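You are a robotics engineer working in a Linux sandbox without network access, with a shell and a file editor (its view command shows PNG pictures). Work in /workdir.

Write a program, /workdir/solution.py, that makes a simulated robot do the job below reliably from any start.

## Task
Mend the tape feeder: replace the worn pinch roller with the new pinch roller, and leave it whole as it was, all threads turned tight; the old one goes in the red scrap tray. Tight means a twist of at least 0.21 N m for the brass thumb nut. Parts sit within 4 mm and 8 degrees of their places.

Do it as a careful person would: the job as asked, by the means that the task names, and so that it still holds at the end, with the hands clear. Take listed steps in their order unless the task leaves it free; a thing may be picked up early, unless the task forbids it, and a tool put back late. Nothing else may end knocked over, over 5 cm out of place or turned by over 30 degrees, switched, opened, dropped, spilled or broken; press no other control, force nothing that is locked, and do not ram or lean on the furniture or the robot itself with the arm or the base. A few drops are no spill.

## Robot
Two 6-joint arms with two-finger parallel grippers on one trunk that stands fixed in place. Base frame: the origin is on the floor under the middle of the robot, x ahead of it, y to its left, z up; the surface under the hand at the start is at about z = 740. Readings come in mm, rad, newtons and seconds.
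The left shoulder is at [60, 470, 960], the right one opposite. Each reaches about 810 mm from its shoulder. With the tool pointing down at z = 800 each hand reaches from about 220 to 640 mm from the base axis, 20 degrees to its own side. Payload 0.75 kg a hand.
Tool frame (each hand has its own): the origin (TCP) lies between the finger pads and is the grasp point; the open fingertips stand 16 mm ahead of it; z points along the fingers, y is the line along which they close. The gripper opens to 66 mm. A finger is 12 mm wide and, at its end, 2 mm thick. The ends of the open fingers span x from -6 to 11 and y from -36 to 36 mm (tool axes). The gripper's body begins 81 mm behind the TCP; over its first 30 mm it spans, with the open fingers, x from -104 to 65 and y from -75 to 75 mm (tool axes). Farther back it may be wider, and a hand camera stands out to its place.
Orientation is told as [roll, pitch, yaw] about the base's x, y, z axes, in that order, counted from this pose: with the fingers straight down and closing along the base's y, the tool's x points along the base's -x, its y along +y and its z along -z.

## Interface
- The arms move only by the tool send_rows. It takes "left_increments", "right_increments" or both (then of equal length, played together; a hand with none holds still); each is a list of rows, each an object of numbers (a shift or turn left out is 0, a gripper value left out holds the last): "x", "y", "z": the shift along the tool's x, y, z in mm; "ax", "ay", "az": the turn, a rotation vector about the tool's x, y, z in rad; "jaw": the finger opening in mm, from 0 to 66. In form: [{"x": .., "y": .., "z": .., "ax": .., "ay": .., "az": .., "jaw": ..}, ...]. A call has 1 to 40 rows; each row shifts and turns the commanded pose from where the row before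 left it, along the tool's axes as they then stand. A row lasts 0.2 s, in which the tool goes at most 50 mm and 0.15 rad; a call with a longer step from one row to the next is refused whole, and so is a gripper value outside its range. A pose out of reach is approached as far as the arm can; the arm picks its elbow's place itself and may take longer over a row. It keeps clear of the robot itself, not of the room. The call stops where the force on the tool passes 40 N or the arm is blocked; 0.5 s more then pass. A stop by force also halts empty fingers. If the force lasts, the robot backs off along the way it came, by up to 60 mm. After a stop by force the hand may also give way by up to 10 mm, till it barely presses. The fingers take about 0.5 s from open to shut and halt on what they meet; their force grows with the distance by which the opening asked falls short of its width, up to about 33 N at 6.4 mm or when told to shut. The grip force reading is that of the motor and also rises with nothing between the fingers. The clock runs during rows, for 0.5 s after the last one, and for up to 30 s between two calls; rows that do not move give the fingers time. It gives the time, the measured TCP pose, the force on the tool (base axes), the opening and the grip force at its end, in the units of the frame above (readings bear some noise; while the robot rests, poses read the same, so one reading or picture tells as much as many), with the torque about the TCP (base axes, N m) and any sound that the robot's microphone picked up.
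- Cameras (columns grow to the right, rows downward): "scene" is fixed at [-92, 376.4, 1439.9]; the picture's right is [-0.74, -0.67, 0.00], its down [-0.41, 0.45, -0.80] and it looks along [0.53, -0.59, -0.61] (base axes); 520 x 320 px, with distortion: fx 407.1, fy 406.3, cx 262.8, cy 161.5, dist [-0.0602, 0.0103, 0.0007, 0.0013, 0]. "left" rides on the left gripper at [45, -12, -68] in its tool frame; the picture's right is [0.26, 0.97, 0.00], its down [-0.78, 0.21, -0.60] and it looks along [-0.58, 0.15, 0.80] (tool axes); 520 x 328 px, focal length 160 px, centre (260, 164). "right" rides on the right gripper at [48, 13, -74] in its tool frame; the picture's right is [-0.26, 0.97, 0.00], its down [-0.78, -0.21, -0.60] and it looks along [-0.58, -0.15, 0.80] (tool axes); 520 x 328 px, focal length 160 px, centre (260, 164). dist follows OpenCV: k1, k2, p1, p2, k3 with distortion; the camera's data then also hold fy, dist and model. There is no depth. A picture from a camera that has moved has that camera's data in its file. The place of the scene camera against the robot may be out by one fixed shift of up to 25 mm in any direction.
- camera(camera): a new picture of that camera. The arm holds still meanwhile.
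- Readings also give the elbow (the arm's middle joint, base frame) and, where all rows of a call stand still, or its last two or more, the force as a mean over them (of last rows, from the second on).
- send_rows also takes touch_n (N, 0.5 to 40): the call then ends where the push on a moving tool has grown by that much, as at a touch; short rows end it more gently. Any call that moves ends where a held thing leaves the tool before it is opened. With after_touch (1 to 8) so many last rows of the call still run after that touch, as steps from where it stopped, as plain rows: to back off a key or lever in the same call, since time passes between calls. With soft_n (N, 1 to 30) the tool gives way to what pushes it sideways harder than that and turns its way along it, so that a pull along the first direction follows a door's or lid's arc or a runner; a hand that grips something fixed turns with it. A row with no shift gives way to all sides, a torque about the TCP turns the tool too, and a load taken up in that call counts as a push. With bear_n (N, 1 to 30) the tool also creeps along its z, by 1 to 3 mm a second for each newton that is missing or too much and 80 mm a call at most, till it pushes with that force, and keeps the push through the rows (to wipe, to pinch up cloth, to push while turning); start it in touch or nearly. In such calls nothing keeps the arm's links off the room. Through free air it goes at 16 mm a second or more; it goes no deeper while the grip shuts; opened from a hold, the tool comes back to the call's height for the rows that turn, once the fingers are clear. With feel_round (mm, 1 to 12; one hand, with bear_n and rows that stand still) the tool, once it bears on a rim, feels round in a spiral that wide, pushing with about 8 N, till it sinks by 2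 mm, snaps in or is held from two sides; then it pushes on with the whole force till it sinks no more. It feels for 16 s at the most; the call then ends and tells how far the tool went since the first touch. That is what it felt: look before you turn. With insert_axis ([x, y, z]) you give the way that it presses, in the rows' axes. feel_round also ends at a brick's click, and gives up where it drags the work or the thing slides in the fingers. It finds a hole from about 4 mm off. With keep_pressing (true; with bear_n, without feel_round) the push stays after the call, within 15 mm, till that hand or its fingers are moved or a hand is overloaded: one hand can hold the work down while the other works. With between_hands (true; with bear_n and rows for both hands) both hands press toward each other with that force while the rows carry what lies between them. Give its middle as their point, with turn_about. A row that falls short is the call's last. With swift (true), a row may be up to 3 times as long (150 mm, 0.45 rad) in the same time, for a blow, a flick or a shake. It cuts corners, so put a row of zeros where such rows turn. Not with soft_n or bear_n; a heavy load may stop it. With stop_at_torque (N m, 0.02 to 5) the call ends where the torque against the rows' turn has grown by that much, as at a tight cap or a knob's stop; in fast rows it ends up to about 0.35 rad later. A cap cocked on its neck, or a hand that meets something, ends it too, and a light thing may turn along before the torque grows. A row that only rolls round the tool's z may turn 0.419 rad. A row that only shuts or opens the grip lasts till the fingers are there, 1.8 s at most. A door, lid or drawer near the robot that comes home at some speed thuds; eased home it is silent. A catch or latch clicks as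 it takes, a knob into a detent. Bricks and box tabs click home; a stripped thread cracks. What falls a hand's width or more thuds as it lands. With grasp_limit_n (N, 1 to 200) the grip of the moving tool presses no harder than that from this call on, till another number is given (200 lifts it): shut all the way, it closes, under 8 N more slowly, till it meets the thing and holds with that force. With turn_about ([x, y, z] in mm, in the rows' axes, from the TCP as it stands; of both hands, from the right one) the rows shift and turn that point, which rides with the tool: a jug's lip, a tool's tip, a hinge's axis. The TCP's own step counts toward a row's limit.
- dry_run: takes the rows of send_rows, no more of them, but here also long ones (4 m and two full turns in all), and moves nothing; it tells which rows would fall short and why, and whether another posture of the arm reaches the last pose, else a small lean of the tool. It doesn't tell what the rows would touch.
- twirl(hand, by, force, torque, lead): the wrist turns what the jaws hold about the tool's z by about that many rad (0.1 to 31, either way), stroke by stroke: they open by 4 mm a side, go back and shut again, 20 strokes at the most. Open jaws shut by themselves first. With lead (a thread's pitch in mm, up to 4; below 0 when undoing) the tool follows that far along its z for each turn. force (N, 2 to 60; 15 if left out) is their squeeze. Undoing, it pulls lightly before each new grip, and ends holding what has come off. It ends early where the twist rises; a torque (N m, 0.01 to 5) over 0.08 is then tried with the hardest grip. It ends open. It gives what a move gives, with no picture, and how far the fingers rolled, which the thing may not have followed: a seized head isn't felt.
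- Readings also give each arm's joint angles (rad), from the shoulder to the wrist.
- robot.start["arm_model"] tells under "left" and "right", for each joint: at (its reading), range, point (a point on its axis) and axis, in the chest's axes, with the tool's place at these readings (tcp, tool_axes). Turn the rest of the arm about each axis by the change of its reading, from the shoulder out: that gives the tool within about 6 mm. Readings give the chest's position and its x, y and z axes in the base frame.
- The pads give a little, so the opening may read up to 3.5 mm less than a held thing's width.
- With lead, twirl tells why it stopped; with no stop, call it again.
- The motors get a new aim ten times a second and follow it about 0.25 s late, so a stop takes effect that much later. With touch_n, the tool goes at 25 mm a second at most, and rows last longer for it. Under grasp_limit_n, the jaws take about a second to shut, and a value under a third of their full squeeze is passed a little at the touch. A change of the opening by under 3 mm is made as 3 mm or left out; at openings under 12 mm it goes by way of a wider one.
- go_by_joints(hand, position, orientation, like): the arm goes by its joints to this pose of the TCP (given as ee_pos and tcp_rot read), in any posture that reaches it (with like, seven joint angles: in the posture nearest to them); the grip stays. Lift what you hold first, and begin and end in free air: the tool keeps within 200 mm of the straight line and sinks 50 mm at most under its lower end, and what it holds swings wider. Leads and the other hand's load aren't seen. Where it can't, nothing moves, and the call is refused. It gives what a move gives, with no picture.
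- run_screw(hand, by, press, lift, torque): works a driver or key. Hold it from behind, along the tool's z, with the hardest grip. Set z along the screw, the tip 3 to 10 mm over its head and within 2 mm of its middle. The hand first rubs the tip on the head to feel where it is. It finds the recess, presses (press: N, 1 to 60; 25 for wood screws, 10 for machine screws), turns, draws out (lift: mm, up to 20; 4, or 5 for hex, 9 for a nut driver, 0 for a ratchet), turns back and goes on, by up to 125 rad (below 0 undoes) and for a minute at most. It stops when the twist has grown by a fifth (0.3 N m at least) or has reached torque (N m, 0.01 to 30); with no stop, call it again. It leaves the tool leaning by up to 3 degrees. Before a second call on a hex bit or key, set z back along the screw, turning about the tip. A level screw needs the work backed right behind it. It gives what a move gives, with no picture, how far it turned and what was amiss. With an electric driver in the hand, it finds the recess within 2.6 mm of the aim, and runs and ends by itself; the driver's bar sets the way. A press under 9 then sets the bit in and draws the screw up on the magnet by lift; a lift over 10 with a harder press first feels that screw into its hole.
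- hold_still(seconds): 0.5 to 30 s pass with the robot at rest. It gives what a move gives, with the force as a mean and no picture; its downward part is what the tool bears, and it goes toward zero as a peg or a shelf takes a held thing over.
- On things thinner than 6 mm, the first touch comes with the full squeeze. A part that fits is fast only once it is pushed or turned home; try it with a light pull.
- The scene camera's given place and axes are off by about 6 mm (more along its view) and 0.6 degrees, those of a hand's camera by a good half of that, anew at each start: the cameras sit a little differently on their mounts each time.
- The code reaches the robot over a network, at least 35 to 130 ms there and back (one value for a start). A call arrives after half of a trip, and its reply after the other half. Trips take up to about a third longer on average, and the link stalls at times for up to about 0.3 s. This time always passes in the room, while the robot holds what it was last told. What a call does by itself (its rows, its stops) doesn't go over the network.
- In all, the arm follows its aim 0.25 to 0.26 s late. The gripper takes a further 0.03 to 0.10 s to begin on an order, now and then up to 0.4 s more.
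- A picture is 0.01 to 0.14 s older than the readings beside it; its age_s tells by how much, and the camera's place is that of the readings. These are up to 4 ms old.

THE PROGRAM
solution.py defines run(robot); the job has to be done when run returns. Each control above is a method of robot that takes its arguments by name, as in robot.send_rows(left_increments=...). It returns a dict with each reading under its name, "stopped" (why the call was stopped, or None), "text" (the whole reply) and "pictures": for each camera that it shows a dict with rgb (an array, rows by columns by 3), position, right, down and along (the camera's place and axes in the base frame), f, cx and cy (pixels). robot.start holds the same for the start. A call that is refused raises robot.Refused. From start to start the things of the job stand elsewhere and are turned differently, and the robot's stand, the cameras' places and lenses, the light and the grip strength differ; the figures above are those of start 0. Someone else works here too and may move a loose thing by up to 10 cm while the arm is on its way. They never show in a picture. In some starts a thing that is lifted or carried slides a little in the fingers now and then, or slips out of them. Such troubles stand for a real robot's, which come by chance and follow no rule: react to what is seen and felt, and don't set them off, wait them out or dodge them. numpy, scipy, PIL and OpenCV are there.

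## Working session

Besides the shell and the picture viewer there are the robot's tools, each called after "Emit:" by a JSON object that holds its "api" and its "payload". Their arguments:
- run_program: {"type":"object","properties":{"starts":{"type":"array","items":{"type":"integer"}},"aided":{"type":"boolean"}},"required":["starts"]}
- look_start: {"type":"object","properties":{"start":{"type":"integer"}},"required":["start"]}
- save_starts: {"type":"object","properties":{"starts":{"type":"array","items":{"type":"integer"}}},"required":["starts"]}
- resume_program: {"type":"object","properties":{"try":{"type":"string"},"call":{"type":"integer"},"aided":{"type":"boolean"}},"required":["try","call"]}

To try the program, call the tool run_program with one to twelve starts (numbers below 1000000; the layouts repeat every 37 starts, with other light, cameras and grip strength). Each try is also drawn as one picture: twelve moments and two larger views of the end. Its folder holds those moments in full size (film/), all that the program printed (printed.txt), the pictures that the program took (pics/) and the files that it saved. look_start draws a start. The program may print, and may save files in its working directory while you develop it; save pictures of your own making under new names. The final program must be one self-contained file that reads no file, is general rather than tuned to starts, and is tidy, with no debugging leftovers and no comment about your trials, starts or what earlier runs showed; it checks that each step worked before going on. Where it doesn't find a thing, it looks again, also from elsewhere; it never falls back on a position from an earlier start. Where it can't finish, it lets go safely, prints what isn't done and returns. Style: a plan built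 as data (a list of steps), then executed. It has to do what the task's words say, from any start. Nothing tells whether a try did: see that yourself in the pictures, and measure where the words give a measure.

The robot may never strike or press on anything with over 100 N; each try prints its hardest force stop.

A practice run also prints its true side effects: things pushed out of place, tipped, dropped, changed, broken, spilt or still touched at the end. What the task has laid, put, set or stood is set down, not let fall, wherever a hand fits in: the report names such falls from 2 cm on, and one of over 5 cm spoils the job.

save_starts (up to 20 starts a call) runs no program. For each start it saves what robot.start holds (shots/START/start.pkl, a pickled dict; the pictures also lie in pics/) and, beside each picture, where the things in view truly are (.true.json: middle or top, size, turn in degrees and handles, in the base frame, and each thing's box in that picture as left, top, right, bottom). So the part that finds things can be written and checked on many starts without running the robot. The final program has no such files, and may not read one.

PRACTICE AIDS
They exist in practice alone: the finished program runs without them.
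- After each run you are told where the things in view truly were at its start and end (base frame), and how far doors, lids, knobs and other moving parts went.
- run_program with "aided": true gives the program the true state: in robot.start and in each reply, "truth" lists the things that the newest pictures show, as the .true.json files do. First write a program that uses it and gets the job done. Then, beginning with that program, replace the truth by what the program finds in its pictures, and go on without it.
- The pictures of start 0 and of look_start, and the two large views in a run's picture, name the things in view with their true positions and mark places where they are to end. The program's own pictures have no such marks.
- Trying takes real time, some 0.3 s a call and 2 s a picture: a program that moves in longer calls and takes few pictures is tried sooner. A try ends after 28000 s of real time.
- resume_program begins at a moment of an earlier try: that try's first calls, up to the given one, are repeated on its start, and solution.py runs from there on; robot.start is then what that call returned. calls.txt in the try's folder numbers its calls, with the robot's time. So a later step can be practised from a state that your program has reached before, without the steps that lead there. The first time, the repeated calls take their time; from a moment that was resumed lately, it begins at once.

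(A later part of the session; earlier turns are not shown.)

```bash
cd /workdir/dev; python3 sum.py 020 2>&1 | cut -c1-220
```

```text
020_start12 FAIL tight  nudges mean 1.2 max 4 take z -1.7..1.6 back z -1.0..8.7 xy 2.1
    389 to put the worn roller in the scrap tray: the worn pinch roller does not come free.
    451 to put the worn roller in the scrap tray: the worn pinch roller does not come free.
    511 to put the worn roller in the scrap tray: the worn pinch roller does not come free.
    569 to put the worn roller in the scrap tray: the worn pinch roller does not come free.
    633 to put the worn roller in the scrap tray: the worn pinch roller does not come free.
    693 to put the worn roller in the scrap tray: the worn pinch roller does not come free.
020_start13 OK tight 0.42/0.00 0.47/0.36 nudges mean 1.4 max 6 take z -2.4..2.8 back z -1.0..7.5 xy 1.8
    moved frame[3:405-406] 3mm 1°
    220 to take off the first thumb nut: the held thing left the tool.
    939 to screw the first thumb nut tight: the held thing left the tool.
020_start14 OK tight 0.41/0.00 0.45/0.03 nudges mean 1.6 max 8 take z -2.0..3.5 back z -0.9..11.6 xy 2.5
    moved tray[5:345-346] 4mm 0°
    411 to put the worn roller in the scrap tray: the worn pinch roller does not come free.
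020_start15 OK tight 0.43/0.00 0.48/0.00 nudges mean 1.5 max 6 take z -2.3..0.7 back z -1.6..9.6 xy 1.7
    720 to screw the second thumb nut tight: the thumb nut is not where it was.
    779 to screw the second thumb nut tight: the held thing left the tool.
020_start16 OK tight 0.40/0.00 0.41/0.00 nudges mean 1.5 max 5 take z -2.2..1.2 back z -1.5..7.8 xy 2.5
    moved tray[5:287-288] 3mm 0°
020_start17 FAIL tight  nudges mean 1.4 max 3 take z -1.8..0.5 back z -1.8..7.9 xy 2.2
    391 to put the worn roller in the scrap tray: the worn pinch roller does not come free.
    451 to put the worn roller in the scrap tray: the worn pinch roller does not come free.
    513 to put the worn roller in the scrap tray: the worn pinch roller does not come free.
    574 to put the worn roller in the scrap tray: the worn pinch roller does not come free.
    633 to put the worn roller in the scrap tray: the worn pinch roller does not come free.
    694 to put the worn roller in the scrap tray: the worn pinch roller does not come free.
020_start18 OK tight 0.42/0.00 0.46/0.00 nudges mean 1.3 max 6 take z -1.9..1.0 back z -0.7..6.7 xy 2.6
    519 to screw the first thumb nut tight: the thumb nut is not where it was.
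020_start19 FAIL tight  nudges mean 0.0 max 0
    62 to look over the table: the tape feeder is nowhere to be seen.
    119 to look over the table: the tape feeder is nowhere to be seen.
    181 to look over the table: the tape feeder is nowhere to be seen.
    234 to look over the table: the tape feeder is nowhere to be seen.
    296 to look over the table: the tape feeder is nowhere to be seen.
    348 to look over the table: the tape feeder is nowhere to be seen.
020_start20 OK tight 0.49/0.00 0.48/0.36 nudges mean 1.4 max 8 take z -2.1..1.0 back z -2.2..8.1 xy 2.6
    692 to put the pressure bridge back: the pressure bridge does not sit in the fingers as it should.
    712 to put the pressure bridge back: the pressure bridge is not where it was.
020_start21 OK tight 0.47/0.00 0.40/0.00 nudges mean 1.5 max 6 take z -2.3..0.8 back z -1.1..8.0 xy 1.8
    484 to put the pressure bridge back: the pressure bridge is not where it was.
020_start22 OK tight 0.45/0.00 0.42/0.00 nudges mean 1.6 max 7 take z -3.6..1.0 back z -1.1..8.7 xy 2.1
    394 to put the worn roller in the scrap tray: the worn pinch roller does not come free.
020_start23 FAIL tight  nudges mean 1.3 max 3 take z -2.1..1.9 back z -1.2..8.3 xy 2.0
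    322 to take off the second thumb nut: the held thing left the tool.
    410 to take off the second thumb nut: the thumb nut is nowhere to be seen.
    518 to take off the second thumb nut: the thumb nut is not where it was.
    630 to take off the second thumb nut: the thumb nut is not where it was.
    742 to take off the second thumb nut: the thumb nut is not where it was.
    851 to take off the second thumb nut: an arm could not get there.
```

```bash
cd /workdir/src; wc -l *.py; cat d_robot.py
```

```text
  158 a_geom.py
  154 b_shapes.py
  144 c_vision.py
  275 d_robot.py
  177 e_cell.py
  199 f_find.py
  125 g_ways.py
  338 h_steps.py
  181 i_plan.py
   14 x1.py
  110 z_dev.py
 1875 total
# ------------------------------------------------------------------- robot

REACH = 597.0
CLEAR = TABLE + 160


class Trouble(Exception):
    """A step did not do what it should."""


class Calibration:
    """Joint offsets, sag and camera mounts of both arms, and the feeder's place, as one Kalman filter."""

    BLOCK = {"left": 0, "right": 15}
    ARM_SPREAD = [0.02, 0.025, 0.02, 0.04, 0.03, 0.04, 0.007, 0.007, 0.007, 3, 3, 5, 0.004, 0.004, 0.004]
    FEEDER = slice(30, 33)

    def __init__(self, mounts):
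        self.mounts, self.x = mounts, np.zeros(33)
        self.P = np.diag(np.r_[self.ARM_SPREAD, self.ARM_SPREAD, 1, 1, 1] ** 2.0)
        for hand in HANDS:
            q = np.array([0.8, 0.5, 1.4, 0, 1.2, 0])
            self.update(lambda x: self.tool(hand, q, x)[:3, 3] - forward(hand, q)[:3, 3], np.eye(3) / 7 ** 2)

    def arm(self, hand, x=None):
        return (self.x if x is None else x)[self.BLOCK[hand]:self.BLOCK[hand] + 15]

    def offsets(self, hand, q, x=None):
        y = self.arm(hand, x)
        return y[:6] + np.array([0, y[6], y[7], 0, y[8], 0]) * gravity_levers(q)

    def tool(self, hand, q, x=None):
        return forward(hand, q + self.offsets(hand, q, x))

    def mount(self, hand, x=None):
        y, given = self.arm(hand, x), self.mounts[hand]
        return frame(given[:3, 3] + y[9:12], turn(y[12:]) @ given[:3, :3])

    def camera(self, hand, q, x=None):
        return self.tool(hand, q, x) @ self.mount(hand, x)

    def feeder(self, x=None):
        px, py, yaw = (self.x if x is None else x)[self.FEEDER]
        return frame((px, py, TABLE), rz(yaw))

    def put_feeder(self, pose):
        self.x[self.FEEDER] = *pose[:2, 3], bearing(pose[:, 0])
        self.P[self.FEEDER], self.P[:, self.FEEDER] = 0, 0
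        self.loosen_feeder(15, 0.06)

    def loosen_feeder(self, mm, rad):
        self.P[self.FEEDER, self.FEEDER] += np.diag([mm, mm, rad]) ** 2

    def predict(self, pose_of):
        """A pose that depends on the state, with its covariance."""
        T = pose_of(self.x)
        J = slopes(lambda x: to_vector(inv(T) @ pose_of(x)), self.x, 1e-5)
        return T, J @ self.P @ J.T

    def update(self, misses, information):
        x, prior = self.x, np.linalg.inv(self.P)
        for _ in range(2):
            J = slopes(misses, x, 1e-5)
            P = np.linalg.inv(prior + J.T @ information @ J)
            x = x - P @ (J.T @ information @ misses(x) + prior @ (x - self.x))
        self.x, self.P = x, (P + P.T) / 2

    def observe(self, pose_of, seen, information, floor):
        noise = np.linalg.inv(information + 1e-6 * np.eye(6)) + np.diag(floor) ** 2
        self.update(lambda x: to_vector(inv(seen) @ pose_of(x)), np.linalg.inv(noise))


class Hand:
    """Moves one arm to true poses, making up for the play that friction leaves in its joints."""

    PLAY = np.array([[-3, -11.5, -7, -3, -5, -5], [3, 8, 5, 3, 5, 5]]) / 1000
    PLAY_BY_LOAD = np.array([[0, -31, -11, 0, 0, 0], [0, -10, -6, 0, 0, 0]]) / 1000
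    MOST_EXTRA = np.array([1.5, 9, 4, 2.5, 3, 3]) / 1000
    LEVER = np.array([500, 500, 350, 200, 200, 70])
    SPARE = np.array([0.1, 0.035, 0.1, 0.1, 0.06, 0.15])

    def __init__(self, cell, name):
        self.cell, self.name, self.held = cell, name, None
        self.aim, self.extra_play = self.joints(), np.zeros((2, 6))
        ranges = np.delete(cell.robot.start["arm_model"][name]["range"], 2, 0)
        self.low, self.high = ranges[:, 0] + self.SPARE, ranges[:, 1] - self.SPARE

    def reading(self, key):
        return self.cell.state[f"{self.name}_{key}"]

    def read_pose(self):
        return frame(self.reading("ee_pos"), Rotation.from_euler("xyz", self.reading("tcp_rot")).as_matrix() @ DOWN)

    def joints(self):
        return inverse(self.name, self.read_pose(), self.reading("joint angles")[6])

    def pose(self):
        return self.cell.calibration.tool(self.name, self.joints())

    def play(self, q):
        """How far the aim has to lie below and above each joint's angle before the joint turns."""
        return self.PLAY + self.PLAY_BY_LOAD * gravity_levers(q) + self.extra_play

    def joints_for(self, T):
        q = inverse(self.name, T)
        return q - self.cell.calibration.offsets(self.name, q)

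    def reaches(self, T, spare=0):
        if norm(wrist_of(self.name, T)) > REACH - spare:
            return False
        q = self.joints_for(T)
        return bool(np.all((q > self.low + 0.005 * spare) & (q < self.high - 0.005 * spare)))

    def within_reach(self, T):
        """The pose T, leaning about the tool's point as far as it takes to reach it."""
        facing = rz(bearing(T[:3, 3] - SHOULDER[self.name]))
        for lean in np.arange(0, 0.9, 0.02):
            leaning = frame(T[:3, 3], facing @ ry(-lean) @ facing.T @ T[:3, :3])
            if self.reaches(leaning, -2):
                return leaning
        raise Trouble(f"the {self.name} arm does not reach that far")

    def tool_at(self, place, yaw=0.0, lean=0.0):
        """A downward tool pose whose yaw and outward lean are counted from the arm's own direction."""
        return frame(place, rz(bearing(place - SHOULDER[self.name])) @ ry(-lean) @ rz(yaw) @ DOWN)

    def miss(self, T):
        now = self.pose()
        return np.r_[now[:3, 3] - T[:3, 3], Rotation.from_matrix(now[:3, :3] @ T[:3, :3].T).as_rotvec()]

    def rows_to(self, aim, step=35, angle=0.14):
        """Rows that take the arm's aim to these joint angles."""
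        n = 1
        while True:
            poses = course(self.name, self.aim, aim, n)
            moves = np.array([to_vector(inv(A) @ B) for A, B in zip(poses, poses[1:])])
            excess = max(norm(moves[:, :3]).max() / step, norm(moves[:, 3:]).max() / angle)
            if excess <= 1:
                self.aim = aim
                return [dict(zip(("x", "y", "z", "ax", "ay", "az"), map(float, v))) for v in moves]
            n = max(n + 1, int(n * excess))

    def check(self, reply):
        if reply["stopped"] or "as far as the arm can" in reply["text"]:
            self.aim = self.joints()
            raise Trouble((reply["stopped"] or "an arm could not get there").split(": ")[-1].split(";")[0])

    def send(self, rows, **options):
        for k in range(0, len(rows), 40):
            self.check(self.cell.call("send_rows", **{f"{self.name}_increments": rows[k:k + 40]}, **options))

    def anchor(self, aim):
        """Tells the robot its aim outright, since rows count from the last aim and so drift."""
        T = forward(self.name, aim)
        try:
            reply = self.cell.call("go_by_joints", hand=self.name, position=T[:3, 3].tolist(),
                                   orientation=Rotation.from_matrix(T[:3, :3] @ DOWN).as_euler("xyz").tolist(),
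                                   like=np.insert(aim, 2, 0).tolist())
        except Trouble:
            return self.send(self.rows_to(aim))
        self.aim = aim
        self.check(reply)

    def move(self, *poses, step=35, angle=0.14, jaw=None, **options):
        """Leads the tool through these poses, taking up each joint's play before it has to turn."""
        rows, last = [], self.joints()
        for T in poses:
            goal = self.joints_for(T)
            way = np.sign(goal - last) * (abs(goal - last) * self.LEVER > 0.2)
            play = np.choose(way > 0, self.play(goal))
            slack = way * np.maximum(way * (last + np.choose(way > 0, self.play(last)) - self.aim) - 0.002, 0)
            if max(abs(slack) * self.LEVER) > 1:
                rows += self.rows_to(self.aim + slack)
            rows += self.rows_to(np.where(way == 0, self.aim, goal + play), step, angle)
            last = np.where(way == 0, last, goal)
        if jaw is not None:
            rows[0]["jaw"] = float(jaw)
        self.send(rows, **options)

    def room_along(self, poses):
        """How near the gripper and its load come to anything tall on the way through these poses."""
        points = np.vstack(gripper_points(66))
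        if self.held:
            points = np.vstack([points, carry(self.held.grip, self.held.model.points[::8])])
        joints = [inverse(self.name, T) for T in poses]
        way = [T for a, b in zip(joints, joints[1:]) for T in course(self.name, a, b, 14)]
        return clearance(np.vstack([carry(T, points) for T in way]), self.cell.tall_obstacles())

    def way_across(self, T):
        """Poses that lead to T, drawn in toward the shoulder as far as it takes to pass what is tall."""
        def drawn_in(pose, radius):
            out = pose[:2, 3] - SHOULDER[self.name][:2]
            return self.within_reach(shift(*-out * max(0, 1 - radius / norm(out))) @ pose)

        now, best = self.pose(), (-np.inf, None)
        for radius in (None, 480, 420, 360, 300):
            way = [T] if radius is None else [drawn_in(now, radius), drawn_in(T, radius), T]
            room = self.room_along([now, *way])
            best = (room, way) if room > best[0] + 4 else best
            if best[0] > 35:
                break
        return best[1]

    def travel(self, T, jaw=None):
        """Goes up, across above the things on the table, and down to the pose T."""
        now = self.pose()
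        if now[2, 3] < CLEAR - 10:
            self.move(*[self.within_reach(raised(now, dz)) for dz in np.linspace(0, CLEAR - now[2, 3], 3)[1:]])
        self.anchor(self.aim)
        heights = np.unique(np.linspace(0, max(0, CLEAR - T[2, 3]), 3))[::-1]
        top, *down = [self.within_reach(raised(T, dz)) for dz in heights]
        self.move(*self.way_across(top), *down, jaw=jaw)

    def nudge(self, T):
        """A short move through free air. Joints that follow it show how much play they have."""
        goal, before = self.joints_for(T), self.joints()
        way, play = np.sign(goal - before) * (abs(goal - before) * self.LEVER > 0.2), self.play(goal)
        self.anchor(goal + np.where(way == 0, play.mean(0), np.choose(way > 0, play)))
        left = np.clip(goal - self.joints(), -0.005, 0.005)
        for j in np.flatnonzero(way * (self.joints() - before) > 0.0015):
            self.extra_play[int(way[j] > 0), j] += 0.3 * left[j]
        self.extra_play = np.clip(self.extra_play, -self.MOST_EXTRA, self.MOST_EXTRA)

    def settle(self, T, flat=0.8, height=1.2, tilt=0.015):
        """Brings the tool to the pose T near by. The demands ease with each try."""
        miss = self.miss(T)
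        if norm(miss[:3]) > 8 or norm(miss[3:]) > 0.08:
            self.move(self.within_reach(raised(T, 1.5)), step=15, angle=0.07)
        for ease in np.linspace(0.6, 3.4, 16).clip(1, 3):
            miss = self.miss(T) / ease
            if norm(miss[:2]) < flat and -height * min(1, 2 / ease) < miss[2] < height and norm(miss[3:]) < tilt:
                return
            self.nudge(T)
        raise Trouble(f"the {self.name} hand is held up")

    def lower(self, T, step=2.0):
        """Goes straight down to T in short steps, or till something bears the tool."""
        free, gap = np.clip(self.reading("wrist_force")[2], 3, 10), np.inf
        while gap > 0 and self.miss(T)[2] > 0:
            gap = max(0, min(gap, self.miss(T)[2]) - step)
            self.move(raised(T, gap), step=3)
            if self.miss(raised(T, gap))[2] / 6 + (self.reading("wrist_force")[2] - free) / 8 > 1:
                return

    def lift(self, height, step=4.0):
        """Goes straight up in short steps. Tells whether nothing held the tool back."""
        top, gap = raised(self.pose(), height), np.inf
        while gap > 0 and self.miss(top)[2] < 0:
            gap = max(0, min(gap, -self.miss(top)[2]) - step)
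            self.move(raised(top, -gap), step=4)
            if -self.miss(raised(top, -gap))[2] / 18 - (self.reading("wrist_force")[2] + 6) / 10 > 1:
                return False
        return self.miss(top)[2] > -8

    def withdraw(self):
        self.move(*[self.within_reach(raised(self.pose(), dz)) for dz in (15, 35)], step=10)

    def roll(self, angle, **options):
        count = int(np.ceil(abs(angle) / 0.41))
        self.aim = self.aim + np.r_[np.zeros(5), angle * SIDE[self.name]]
        self.send([{"az": float(angle / count)}] * count, **options)

    def jaw(self, opening):
        """Moves the fingers, with the aim in the middle of the joints' play so that friction holds the arm still."""
        self.send([*self.rows_to(self.joints() + self.play(self.joints()).mean(0)), {"jaw": float(opening)}])

    def look(self):
        view = View(self.cell.call("camera", camera=self.name)["pictures"][self.name])
        read = view.given @ inv(self.cell.calibration.mounts[self.name])
        view.hand, view.joints = self.name, inverse(self.name, read, self.reading("joint angles")[6])
        view.opening = self.reading("opening")
        fingers = finger_solids(view.opening) + knuckle_solids(view.opening)
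        return view.without(fingers, inv(self.cell.calibration.mount(self.name)))
```

```bash
cd /workdir/src; cat h_steps.py
```

```text
# ---------------------------------------------------------------- handling

def rest_pose(hand):
    return hand.tool_at(np.array([300, -420 * SIDE[hand.name], TABLE + 320]))


def make_way(cell, working=None):
    for hand in cell.hands.values():
        if hand is not working and norm(hand.miss(rest_pose(hand))[:3]) > 40:
            hand.travel(rest_pose(hand))


def nearest_hand(cell, pose):
    return min(cell.hands.values(), key=lambda hand: norm(pose[:3, 3] - SHOULDER[hand.name]))


def check_seen(cell, *things):
    for thing in things:
        if cell.pose_of(thing) is None:
            raise Trouble(f"the {thing.name} is nowhere to be seen")


def watch_feeder(cell, view):
    cell.calibration.loosen_feeder(1.0, 0.01)
    if not cell.learn_feeder(view):
        raise Trouble("the feeder is not where it was")


def look_at(cell, hand, thing, spread, needed=0.45):
    """Looks at the thing again from where the hand is."""
    view = hand.look()
    if thing.fitted is not None:
        return watch_feeder(cell, view)
    seen, share = cell.fit_pose(cell.past_load(view), thing, thing.pose, [spread, spread, 1.5, 0.01, 0.01, spread / 50],
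                                enough=needed + 0.25)
    if share < needed:
        thing.decoys.append(thing.pose[:2, 3])
        thing.lose(thing.pose[:3, 3])
        raise Trouble(f"the {thing.name} is not where it was")
    thing.pose = resting(seen)


def note_on_feeder(cell, part, seen):
    """Notes a part that is seen on the feeder as fitted if it lies in its place, and else as loose.

    A nut's height is known best from counting its turns. Failing that, it is taken as lower than it looks.
    """
    ends = np.array([(-part.extent[0], 0, 0), (part.extent[0], 0, 0)])
    local = inv(cell.calibration.feeder() @ part.seat) @ seen
    off, height = carry(local, ends) - ends * np.sign(local[0, 0]), local[2, 3]
    centred = norm(local[:2, 3]) < 4 and abs(off[:, 1]).max() < 4
    if not (centred and lean_of(local) < 0.15 and height < part.thread + 3.5 and off[:, 2].max() < part.thread + 6):
        part.pose, part.fitted = resting(seen), None
    elif part.fitted is None or abs(part.height() - height) > 2.5:
        part.pose, part.fitted = None, raised(part.seat, np.clip(height - 1.5, 0, part.thread))


def check_fitted(cell, hand, part):
    """Sees to it that the part lies in its place on the feeder."""
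    view = hand.look()
    watch_feeder(cell, view)
    seen, share = cell.fit_pose(view, part, cell.pose_of(part), [1, 1, 2, 0.02, 0.02, 0.02], enough=0.65)
    if share < 0.4:
        part.lose(cell.pose_of(part)[:3, 3])
    else:
        note_on_feeder(cell, part, seen)
    if part.fitted is None:
        raise Trouble(f"the {part.name} is not in its place")


def grips(hand, part):
    return abs(hand.reading("opening") - part.width) < 4


def check_hold(hand):
    if not grips(hand, hand.held):
        raise Trouble(f"the {hand.held.name} is not in the fingers")


def shut_on(hand, part):
    hand.jaw(0)
    if not grips(hand, part):
        raise Trouble(f"the fingers missed the {part.name}")


def lift_out(cell, hand, part):
    """Lifts the part that the fingers have shut on, and looks how it sits in them. Tells whether it came free."""
    start, pose, fitted = hand.pose(), part.pose, part.fitted
    rise = rise_from(part, cell.pose_of(part)) + 2
    grip = max((inv(start) @ cell.pose_of(part) @ S for S in part.turns), key=lambda G: G[1, 1])
    grip[1, 3] = 0
    hand.held, part.grip, part.pose, part.fitted = part, grip, None, None
    if not hand.lift(rise):
        hand.held, part.grip, part.pose, part.fitted = None, None, pose, fitted
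        hand.lower(start)
        return False
    check_hold(hand)
    cell.learn_grip(hand.look())
    return True


def pick(cell, hand, part, T):
    grasp = inv(cell.pose_of(part)) @ T
    hand.travel(hand.within_reach(raised(T, 60)), jaw=part.opening)
    look_at(cell, hand, part, 5)
    hand.move(hand.within_reach(raised(cell.pose_of(part) @ grasp, 28)))
    look_at(cell, hand, part, 2)
    T = cell.pose_of(part) @ grasp
    hand.settle(raised(T, 5), flat=1.5, height=2)
    hand.settle(T, flat=1.2)
    shut_on(hand, part)
    if not lift_out(cell, hand, part):
        raise Trouble(f"the {part.name} does not come free")


def let_go(hand):
    part = hand.held
    hand.held = part.grip = None
    hand.jaw(part.opening)
    hand.withdraw()


def hover(cell, hand, goal):
    hand.travel(hand.within_reach(raised(goal @ inv(hand.held.grip), CLEAR - 10 - goal[2, 3])))
    check_hold(hand)


def set_down(cell, hand, goal):
    part = hand.held
    hand.move(hand.within_reach(raised(goal, 45) @ inv(part.grip)))
    check_hold(hand)
    cell.learn_grip(hand.look())
    T = goal @ inv(part.grip)
    check_put(cell, hand, T)
    hand.move(hand.within_reach(raised(T, 20)), hand.within_reach(raised(T, 6)), step=12)
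    hand.lower(raised(T, -8))
    part.pose = levelled(hand.pose() @ part.grip)
    let_go(hand)
    look_at(cell, hand, part, 3)


def put_on_table(cell, hand, goals=None):
    part = hand.held
    for _ in range(4):
        goal = plan_put(cell, hand, goals or table_goals(cell, part, [hand.name], keep_middle_free=True))
        hover(cell, hand, goal)
        if is_bare(cell, hand.look(), part, goal):
            return set_down(cell, hand, goal)
        goals = None
    raise Trouble(f"there is no bare place for the {part.name}")


def put_in_tray(cell, hand):
    part = hand.held
    hover(cell, hand, plan_put(cell, hand, tray_goals(cell, part)))
    look_at(cell, hand, cell.tray, 6, 0.3)
    set_down(cell, hand, plan_put(cell, hand, tray_goals(cell, part)))
    if not in_tray(cell, part):
        raise Trouble(f"the {part.name} is not in the tray")


def insert(cell, hand):
    """Lowers the held part into its place on the feeder; a nut, onto the start of its thread."""
    part = hand.held
    seat = inv(cell.calibration.feeder()) @ plan_put(cell, hand, [(0, cell.calibration.feeder() @ part.seat)])

    def above(height, dx=0.0, dy=0.0):
        return cell.calibration.feeder() @ shift(dx, dy, height) @ seat @ inv(part.grip)

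    def look_again():
        check_hold(hand)
        view = hand.look()
        watch_feeder(cell, view)
        if not cell.learn_grip(view):
            raise Trouble(f"the {part.name} does not sit in the fingers as it should")
        check_put(cell, hand, above(0))

    hand.travel(hand.within_reach(above(part.entry + 35)))
    look_again()
    for dx, dy in ((0, 0), (0, 0), (1, 0), (-1, 0), (0, 1), (0, -1)):
        hand.settle(hand.within_reach(above(part.entry + 7)), flat=1.0, height=2)
        look_again()
        hand.settle(above(part.entry + 2.5, dx, dy), flat=0.35, height=1.2, tilt=0.008)
        hand.lower(above(part.thread - 3, dx, dy))
        if hand.miss(above(part.thread))[2] < 2:
            part.fitted = raised(part.seat, part.thread)
            let_go(hand)
            return check_fitted(cell, hand, part)
        hand.move(raised(hand.pose(), 4), step=4)
    raise Trouble(f"the {part.name} does not go into its place")


def bring(cell, part, goals):
    """Picks the part up so that it can be put at one of the goals, and gives the hand that holds it.

    Where that takes a change of grip or hand, it is made on the table.
    """
    for _ in range(3):
        check_seen(cell, part)
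        hand, T, leg = plan_way(cell, part, goals)
        make_way(cell, hand)
        pick(cell, hand, part, T)
        if leg is goals:
            return hand
        put_on_table(cell, hand, leg)
    raise Trouble(f"the {part.name} cannot be brought to its place")


# ----------------------------------------------------------------- threads

LEAD = 1.0
TWIST, TWIST_PER_RAD = 0.42, 1.6


class Strokes:
    """Turns a nut by rolling the wrist or, where the tool has to lean far, by swinging it about the stud."""

    def __init__(self, cell, nut):
        self.cell, self.nut, self.hand = cell, nut, nearest_hand(cell, cell.pose_of(nut))
        self.offset, self.rise, top = 0.0, 0.0, nut.entry + 3 - nut.height()
        for self.lean, spare in ((0, 15), (0.03, 15), (0.06, 3)):
            if self.hand.reaches(raised(self.pose(0), top), spare):
                self.offset = -SIDE[self.hand.name] * self.hand.joints_for(self.pose(0))[5]
                self.sweep = 2.87
                return
        for spare, self.lean, self.sweep in itertools.product((10, 0), (0.36, 0.48, 0.6), (1.0, 0.9, 0.8, 0.7, 0.6)):
            ends = [raised(self.pose(roll), dz) for roll in (-self.sweep, self.sweep) for dz in (0, top)]
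            if all(self.hand.reaches(T, spare) for T in ends):
                return
        raise Trouble("a thumb nut is out of reach")

    def most(self):
        """Twice as many strokes as the thread needs."""
        return int(2 * np.pi * self.nut.thread / LEAD / self.sweep)

    def pose(self, roll):
        """The tool's pose on the nut; a growing roll tightens."""
        middle = self.cell.pose_of(self.nut)[:3, 3]
        if self.lean < 0.1:
            return self.hand.tool_at(middle, -roll - self.offset, self.lean) @ shift(z=-self.nut.hold[1])
        return frame(middle, rz(bearing(middle - SHOULDER[self.hand.name]) - roll)) @ self.nut.grasp(-self.lean)

    def approach(self, roll):
        hand = self.hand
        make_way(self.cell, hand)
        hand.travel(hand.within_reach(raised(self.pose(0), 50)), jaw=self.nut.opening)
        watch_feeder(self.cell, hand.look())
        hand.move(hand.within_reach(raised(self.pose(roll), 20)))
        check_fitted(self.cell, hand, self.nut)

    def take(self, roll):
        """Shuts the fingers on the nut and bears down on it lightly, which keeps it on its thread."""
        self.hand.settle(raised(self.pose(roll), 0.5 - self.nut.height() / 4))
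        shut_on(self.hand, self.nut)
        self.hand.move(raised(self.hand.pose(), -2))
        self.rise = self.hand.miss(self.pose(roll))[2] - 1

    def swing(self, start, end, **options):
        if self.lean < 0.1:
            return self.hand.roll(end - start, **options)
        rolls = np.linspace(start, end, int(abs(end - start) / 0.13) + 2)[1:]
        self.hand.move(*[raised(self.pose(roll), self.rise) for roll in rolls], **options)

    def turn(self, start, end, **options):
        """Turns the nut, and gives the height to which that would take it on an endless thread."""
        height = self.nut.height() - LEAD * (end - start) / (2 * np.pi)
        self.nut.fitted = raised(self.nut.seat, np.clip(height, 0, self.nut.thread))
        self.swing(start, end, **options)
        if not grips(self.hand, self.nut):
            raise Trouble("the fingers slipped off a thumb nut")
        return height

    def go_back(self, start, end):
        """Opens the fingers, takes them back round the nut well above the bridge, and looks at the nut."""
        self.hand.jaw(42)
        self.rise = max(0, 5 - self.nut.height())
        self.hand.settle(raised(self.pose(start), self.rise + 1), flat=2.5, height=3, tilt=0.04)
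        if self.lean < 0.1:
            self.hand.nudge(self.hand.pose() @ frame(axes=rz(end - start)))
        else:
            self.swing(start, end, stop_at_torque=0.35)
        check_fitted(self.cell, self.hand, self.nut)

    def twist(self):
        """The torque with which the nut resists tightening."""
        return -self.hand.read_pose()[:3, 2] @ self.hand.reading("ft_torque") / np.cos(self.lean)

    def tighten(self, roll):
        """Turns on from this roll in short steps. Tells whether the twist was reached within the stroke."""
        while roll < self.sweep:
            step = np.clip((TWIST - self.twist()) / TWIST_PER_RAD, 0.025, 0.15)
            self.turn(roll, roll + step)
            roll += step
            if self.twist() > TWIST:
                self.hand.send([{"az": 0.0}] * 3)
                if self.twist() > TWIST - 0.02:
                    return True
        return False


def unscrew(cell, nut):
    """Undoes the nut and lifts it off its stud. Gives the hand that holds it."""
    strokes = Strokes(cell, nut)
    hand, sweep, spare = strokes.hand, strokes.sweep, 0.0
    strokes.approach(sweep)
    for _ in range(strokes.most()):
        strokes.take(sweep)
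        spare += max(0, strokes.turn(sweep, -sweep) - nut.thread)
        if spare > 0.3 * LEAD:
            if lift_out(cell, hand, nut):
                return hand
            spare = -0.3 * LEAD
        strokes.go_back(-sweep, sweep)
    raise Trouble("a thumb nut does not come undone")


def screw_down(cell, nut):
    """Runs the nut down in long strokes, and tightens it in short steps by the twist that is felt."""
    strokes = Strokes(cell, nut)
    hand, sweep = strokes.hand, strokes.sweep
    strokes.approach(-sweep)
    for _ in range(strokes.most()):
        strokes.take(-sweep)
        fast = np.clip((nut.height() / LEAD - 0.8) * 2 * np.pi, 0, 2 * sweep) - sweep
        if fast > -sweep:
            strokes.turn(-sweep, fast, stop_at_torque=0.35)
        if strokes.tighten(fast):
            hand.jaw(nut.opening)
            hand.withdraw()
            check_fitted(cell, hand, nut)
            if nut.height() > LEAD:
                raise Trouble("a thumb nut binds above its seat")
            nut.fitted = nut.seat
            return
        strokes.go_back(sweep, -sweep)
    raise Trouble("a thumb nut does not get tight")
```

```bash
cd /workdir/src; cat i_plan.py; cat z_dev.py
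```

```text
# ---------------------------------------------------------------- surveying

# x, y to the hand's own side, lean, and yaw away from the robot's middle.
LOOKOUTS = ((300, 420, 0.1, 0), (400, 430, -0.2, 0), (400, 220, 0.15, 0.4), (330, 200, -0.2, 0), (300, 200, -0.1, 0.8))
# Distance back from what is looked at, height, lean and yaw.
CLOSE_LOOKS = ((30, 175, 0, 0), (20, 175, 0, 1.4), (20, 175, 0, -1.4), (60, 160, 0.4, 0), (90, 210, -0.1, 0))


def look_around(cell):
    """Pictures of the whole table from high above it, from other places each time."""
    views, scatter = [], min(cell.surveys, 2)
    cell.surveys += 1
    for hand in cell.hands.values():
        make_way(cell, hand)
        for lookout in LOOKOUTS:
            x, y, lean, yaw = lookout + scatter * cell.random.uniform(-1, 1, 4) * (20, 25, 0.05, 0.3)
            place = np.array([x, -y * SIDE[hand.name], TABLE + 330])
            hand.travel(hand.within_reach(hand.tool_at(place, -yaw * SIDE[hand.name], lean)), jaw=66)
            views.append(hand.look())
            if hand.name not in cell.calibrated:
                cell.learn_mount(views[-1])
    return views


def close_looks(cell, hand, pose):
    make_way(cell, hand)
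    way = (pose[:3, 3] - SHOULDER[hand.name])[:2]
    for back, height, lean, yaw in CLOSE_LOOKS:
        place = SHOULDER[hand.name][:2] + way * min(1 - back / norm(way), 560 / norm(way))
        hand.travel(hand.within_reach(hand.tool_at(np.r_[place, TABLE + height], yaw, lean)))
        yield hand.look()


def calibrate(cell, hand):
    """Looks at the feeder in several postures, to learn where the hand and its camera truly are."""
    views, seen = [], []
    for view in close_looks(cell, hand, cell.calibration.feeder()):
        cell.learn_mount(view)
        views.append(view)
        seen.append(cell.learn_feeder(view, spot_feeder(cell, view) if sum(seen) < 2 else None))
    if sum(was_seen or cell.learn_feeder(view) for view, was_seen in zip(views, seen)) < 3:
        raise Trouble("the feeder is not where it was")
    cell.calibrated.add(hand.name)
    return views


def seek(cell, part, views, guesses):
    """Of the poses near these guesses, the one in which the part agrees best with all pictures, or None."""
    best = 0.45, None
    for _ in range(2):
        for view, (guess, spread) in itertools.product(views, guesses):
            pose, share = cell.fit_pose(view, part, guess, spread, enough=0.8)
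            if share > best[0]:
                shares = [cell.fit_pose(other, part, pose, part.sway(0.7), 1)[1] for other in views]
                best = max(best, (np.mean(sorted(shares)[-3:]), pose), key=lambda fit: fit[0])
        guesses = [] if best[1] is None else [(best[1], part.sway(5))]
    return best[1]


def seek_on_feeder(cell, part):
    """Looks whether a lost part lies on the feeder, in its place or askew near it."""
    seat, views = cell.calibration.feeder() @ part.seat, []
    cell.calibration.loosen_feeder(1.0, 0.01)
    for view in close_looks(cell, nearest_hand(cell, seat), seat):
        views += [view] * bool(cell.learn_feeder(view))
    guesses = [(cell.calibration.feeder() @ raised(part.seat, height), part.sway(mm))
               for height, mm in ((part.thread / 2, 2), (part.entry - 3, 2), (0.7 * part.entry, 5))]
    seen = seek(cell, part, views, guesses)
    if seen is not None:
        note_on_feeder(cell, part, seen)


def seek_in_tray(cell, part):
    views = list(close_looks(cell, nearest_hand(cell, cell.tray.pose), cell.tray.pose))
    guesses = [(cell.tray.pose @ shift(0, y, 4 + part.foot), [10, 8, 1.5, 0.02, 0.02, 0.15]) for y in (-24, 0, 24)]
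    seen = seek(cell, part, views, guesses)
    if seen is not None:
        part.pose = resting(seen)


def lost_near(cell, pose):
    return [part for part in cell.parts.values() if cell.pose_of(part) is None and part.grip is None
            and part.last_seen is not None and pose is not None and norm(part.last_seen - pose[:2, 3]) < 130]


def survey(cell):
    """Finds out where everything is."""
    views = look_around(cell)
    find_feeder(cell, views)
    for hand in cell.hands.values():
        if hand.name not in cell.calibrated:
            views += calibrate(cell, hand)
    for part in lost_near(cell, cell.calibration.feeder()):
        seek_on_feeder(cell, part)
    map_table(cell, views)
    for part in lost_near(cell, cell.tray.pose):
        seek_in_tray(cell, part)


def free_hands(cell):
    """Sets down what the hands hold, lets go of what they only touch, and takes them out of the way."""
    for hand in sorted(cell.hands.values(), key=lambda hand: hand.pose()[2, 3]):
        if hand.held and not grips(hand, hand.held):
            hand.held.lose(hand.pose()[:3, 3])
            hand.held = None
        if hand.held:
            put_on_table(cell, hand)
        elif hand.reading("grasp_force") > 5:
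            hand.jaw(min(hand.reading("opening") + 16, 66))
    make_way(cell)


# --------------------------------------------------------------------- job

def take_stock(cell):
    check_seen(cell, cell.tray, cell.parts["new roller"])


def take_off(cell, part):
    check_seen(cell, part)
    if part.fitted is not None and part.thread:
        put_on_table(cell, unscrew(cell, part))
    elif not lies_on_table(cell, part) and not in_tray(cell, part):
        goals = table_goals(cell, part, [nearest_hand(cell, cell.pose_of(part)).name], keep_middle_free=True)
        put_on_table(cell, bring(cell, part, goals), goals)


def scrap(cell, part):
    take_stock(cell)
    if not in_tray(cell, part):
        put_in_tray(cell, bring(cell, part, tray_goals(cell, part)))


def fit(cell, part):
    if part.fitted is None:
        insert(cell, bring(cell, part, [(0, cell.calibration.feeder() @ part.seat)]))


def fasten(cell, nut):
    fit(cell, nut)
    screw_down(cell, nut)


PLAN = [
    ("look over the table", survey),
    ("find the scrap tray and the new roller", take_stock),
    ("take off the first thumb nut", take_off, "first nut"),
    ("take off the second thumb nut", take_off, "second nut"),
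    ("take off the pressure bridge", take_off, "bridge"),
    ("put the worn roller in the scrap tray", scrap, "worn roller"),
    ("lay the new roller in the feeder", fit, "new roller"),
    ("put the pressure bridge back", fit, "bridge"),
    ("screw the first thumb nut tight", fasten, "first nut"),
    ("screw the second thumb nut tight", fasten, "second nut"),
    ("take the hands away", make_way),
]
TRIES = 6


def carry_out(cell, task, step, *names):
    """Does one step of the plan. After any trouble it frees the hands, looks at everything anew and tries again."""
    for attempt in range(TRIES):
        try:
            if attempt:
                free_hands(cell)
                survey(cell)
            step(cell, *[cell.parts[name] for name in names])
            return True
        except Trouble as trouble:
            print(f"Trying to {task}: {trouble}.")
    return False


def run(robot):
    cell = Cell(robot)
    for k, step in enumerate(PLAN):
        if not carry_out(cell, *step):
            carry_out(cell, "let go", free_hands)
            print("Not done: " + "; ".join(task for task, *_ in PLAN[k:]) + ".")
            return
    print("The feeder is mended.")


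# ---- dev
import pickle, time, functools, zlib
RESUME=None; LOG=[]; OUT=open('out.txt','w'); VERB=True
_print=print
def print(*a):
    _print(*a,file=OUT,flush=True)
    if str(a[0]).startswith(('Trying','Not done','The feeder')): _print(*a)
np.set_printoptions(suppress=True,linewidth=250,precision=2)
def things(c): return {**c.parts,'tray':c.tray,'rest':c.rest,'leaflet':c.leaflet,'frame':c.frame}
def snapshot(c,full=False):
    return dict(x=c.calibration.x.copy(),P=c.calibration.P.astype(float if full else np.float32),aim={n:h.aim.copy() for n,h in c.hands.items()},play={n:h.extra_play.copy() for n,h in c.hands.items()},
        held={n:[k for k,p in c.parts.items() if p is h.held] for n,h in c.hands.items()},things={k:copy.deepcopy((p.fitted,p.pose,p.grip,p.last_seen,p.decoys)) for k,p in things(c).items()},calibrated=set(c.calibrated),surveys=c.surveys,
        bare=c.bare.copy() if full and c.bare is not None else None)
def restore(c,s):
    c.calibration.x,c.calibration.P=s['x'].copy(),s['P'].astype(float); c.calibrated=set(s['calibrated']); c.bare=s['bare']; c.surveys=s['surveys']
    for k,p in things(c).items(): p.fitted,p.pose,p.grip,p.last_seen,p.decoys=copy.deepcopy(s['things'][k])
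    for n,h in c.hands.items(): h.aim=s['aim'][n].copy(); h.extra_play=s['play'][n].copy(); h.held=c.parts[s['held'][n][0]] if s['held'][n] else None
MARKS={}
class Proxy:
    def __init__(s,robot):
        s.robot=robot; s.start=robot.start; s.Refused=robot.Refused; s.npic=0; s.cell=None
        if RESUME:
            old,marks=pickle.load(open('/workdir/runs/%s/log.pkl'%RESUME[0],'rb')); n,s.snap=marks[RESUME[1]]
            LOG.extend(old[:n+1]); s.start=old[0][2]; s.npic=sum(e[0]=='camera' for e in LOG); MARKS.update({k:v for k,v in marks.items() if v[0]<=n})
        else: LOG.append(('start',{},s.start,None))
    def __getattr__(s,name):
        def f(**k):
            snap=snapshot(s.cell) if s.cell else None
            try: r=getattr(s.robot,name)(**k)
            except s.robot.Refused as e: print('  REFUSED',name,str(e)[:150]); raise
            LOG.append((name,k,r,snap))
            if name=='camera': print('  [pic %d call %d %s]'%(s.npic,len(LOG)-1,k['camera'])); s.npic+=1
            else:
                t=[l for l in r['text'].split('\n') if l and not l.startswith(('t:','left_','right_','chest','left joints','right joints')) and 'stops so far' not in l]
                t=[l for l in t if 'by its joints' not in l]
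                if r.get('stopped') or t: print('  [call %d %s]'%(len(LOG)-1,name),r.get('stopped'),t)
            return r
        return f
def mark(cell,name): MARKS[name]=(len(LOG)-1,snapshot(cell,True)); print('==== MARK',name,'call',len(LOG)-1,'t',cell.state['t'])
def show(tag,h,T=None):
    m=h.miss(T) if T is not None else np.zeros(6); F=inv(h.cell.calibration.feeder())@h.pose()
    print(tag,h.name[0],'t',h.cell.state['t'],'inF',F[:3,3].round(1),'miss',m[:3].round(1),np.degrees(m[3:]).round(1),'lag',((h.aim-h.joints())*1000).round().astype(int),'q6 %.2f'%h.joints()[5],'F',h.reading('wrist_force'),h.reading('ft_torque'),'jaw',h.reading('opening'),h.reading('grasp_force'))
def truth(name):
    for e in LOG[::-1]:
        t=[t for t in e[2].get('truth') or [] if t['name']==name and 'centre' in t]
        if t: return t
    return []
def tpose(t,z=None): return frame([*t['centre'][:2],t['centre'][2] if z is None else z],rz(np.radians(t['yaw'])))
def parts(keys=('nut','bridge','pinch')):
    tr=LOG[-1][2].get('truth')
    if not tr or not truth('tape feeder frame'): return
    f=truth('tape feeder frame')[0]; F=tpose(f,TABLE)
    print('     truth',f['centre'],f['yaw'],[(t['name'][:9],(carry(inv(F),t['centre'])).round(1).tolist(),t['yaw'],t['tilt']) for t in tr if 'centre' in t and t['name']!='thumb nut' and any(k in t['name'] for k in keys)])
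def wrapm(cls,name,after):
    f=getattr(cls,name)
    def g(self,*a,**k):
        r=f(self,*a,**k); after(self,r,*a,**k); return r
    setattr(cls,name,g)
def wrapf(name,after,before=None):
    f=globals()[name]
    def g(*a,**k):
        if before: before(*a,**k)
        r=f(*a,**k); after and after(r,*a,**k); return r
    globals()[name]=g
def _bf(self,r,view,model,guess,spread,*a,**k):
    v=to_vector(inv(guess)@r[0]); print('     fit',len(model.solids),'share %.2f'%r[1],v[:3].round(1),np.degrees(v[3:]).round(1))
def brief(T): return None if T is None else (*T[:3,3].round().astype(int).tolist(),round(np.degrees(bearing(T[:,0]))))
wrapm(Cell,'best_fit',_bf)
wrapm(Cell,'learn_mount',lambda s,r,v: print('     mount',r,s.calibration.mount(v.hand)[:3,3].round(1)))
wrapm(Cell,'learn_grip',lambda s,r,v: print('     grip',r,s.hands[v.hand].held.grip[:3,3].round(1),'z axis',s.hands[v.hand].held.grip[:3,2].round(3)))
wrapm(Hand,'look',lambda s,r: parts())
wrapm(Hand,'settle',lambda s,r,T,**k: show('  settle',s,T))
wrapm(Hand,'nudge',lambda s,r,T: show('      nudge',s,T))
wrapm(Strokes,'take',lambda s,r,a: show('  take',s.hand,s.pose(a)))
wrapm(Strokes,'go_back',lambda s,r,a,b: show('  back',s.hand,s.pose(b)))
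wrapm(Hand,'way_across',lambda s,r,T: (len(r)>1 or s.room_along([s.pose(),*r])<35) and print('  DETOUR',len(r),'room %.0f direct %.0f'%(s.room_along([s.pose(),*r]),s.room_along([s.pose(),T]))))
wrapm(Hand,'lower',lambda s,r,T,*a,**k: show('  lower',s,T))
wrapm(Hand,'lift',lambda s,r,*a,**k: show('  lift %s'%r,s))
wrapm(Hand,'travel',lambda s,r,T,**k: show('  travel',s,T))
wrapm(Hand,'move',lambda s,r,*T,**k: k.get('step')==3 and show('      step',s,T[-1]))
wrapm(Strokes,'turn',lambda s,r,a,b,**k: show('  turn %.2f>%.2f h %.2f twist %.2f'%(a,b,r,s.twist()),s.hand))
wrapm(Strokes,'approach',lambda s,r,a: print('  strokes lean',s.lean,'sweep',s.sweep))
wrapm(Strokes,'tighten',lambda s,r,a: r and print('  TIGHT %.2f lean %.2f'%(s.twist(),s.lean)))
wrapf('search',lambda r,o,solids,*a,**k: print('     search',solids[0].paint,[('%.2f'%s,brief(T)) for s,T in r]))
wrapf('map_table',lambda r,c,v: print('  MAP',{k:brief(c.pose_of(t)) for k,t in things(c).items()}))
wrapf('note_on_feeder',lambda r,c,p,seen: print('     seen',p.name,(inv(c.calibration.feeder()@p.seat)@seen)[:3,3].round(1),p.fitted is not None))
wrapf('is_bare',lambda r,c,v,p,T: print('     bare',r,brief(T)))
wrapf('plan_way',lambda r,c,p,g: print('  WAY',p.name,r[0].name,'lean %.0f'%np.degrees(np.arccos(min(1,-r[1][2,2]))),'direct' if r[2] is g else brief(r[2][0][1])))
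_n=[0]
def _fh(c): _n[0]=len(LOG); mark(c,'%d recover %d'%(STEP[0],len(LOG)-1))
wrapf('free_hands',None,_fh)
STEP=[0]
def run(robot):
    p=Proxy(robot); cell=Cell(p); p.cell=cell; first=0
    if RESUME:
        restore(cell,p.snap); cell.state=[e[2] for e in LOG if 'left_ee_pos' in e[2]][-1]; print('resumed',cell.state['t'],robot.start.get('t')); first=int(RESUME[1].split()[0])
    try:
        if 'experiment' in globals(): return experiment(cell)
        if RESUME and 'recover' in RESUME[1]:
            STEP[0]=first; carry_out(cell,'recover',lambda c:(free_hands(c),survey(c)))
        for k,step in list(enumerate(PLAN))[first:]:
            STEP[0]=k; mark(cell,'%d'%k); print('  STEP',step[0])
            if not carry_out(cell,*step):
                carry_out(cell,'let go',free_hands); print('Not done: from',step[0]); return
        print('The feeder is mended.')
    except Exception:
        import traceback; print(traceback.format_exc()); _print(traceback.format_exc()[-220:])
    finally: pickle.dump((LOG,MARKS),open('log.pkl','wb'))
```

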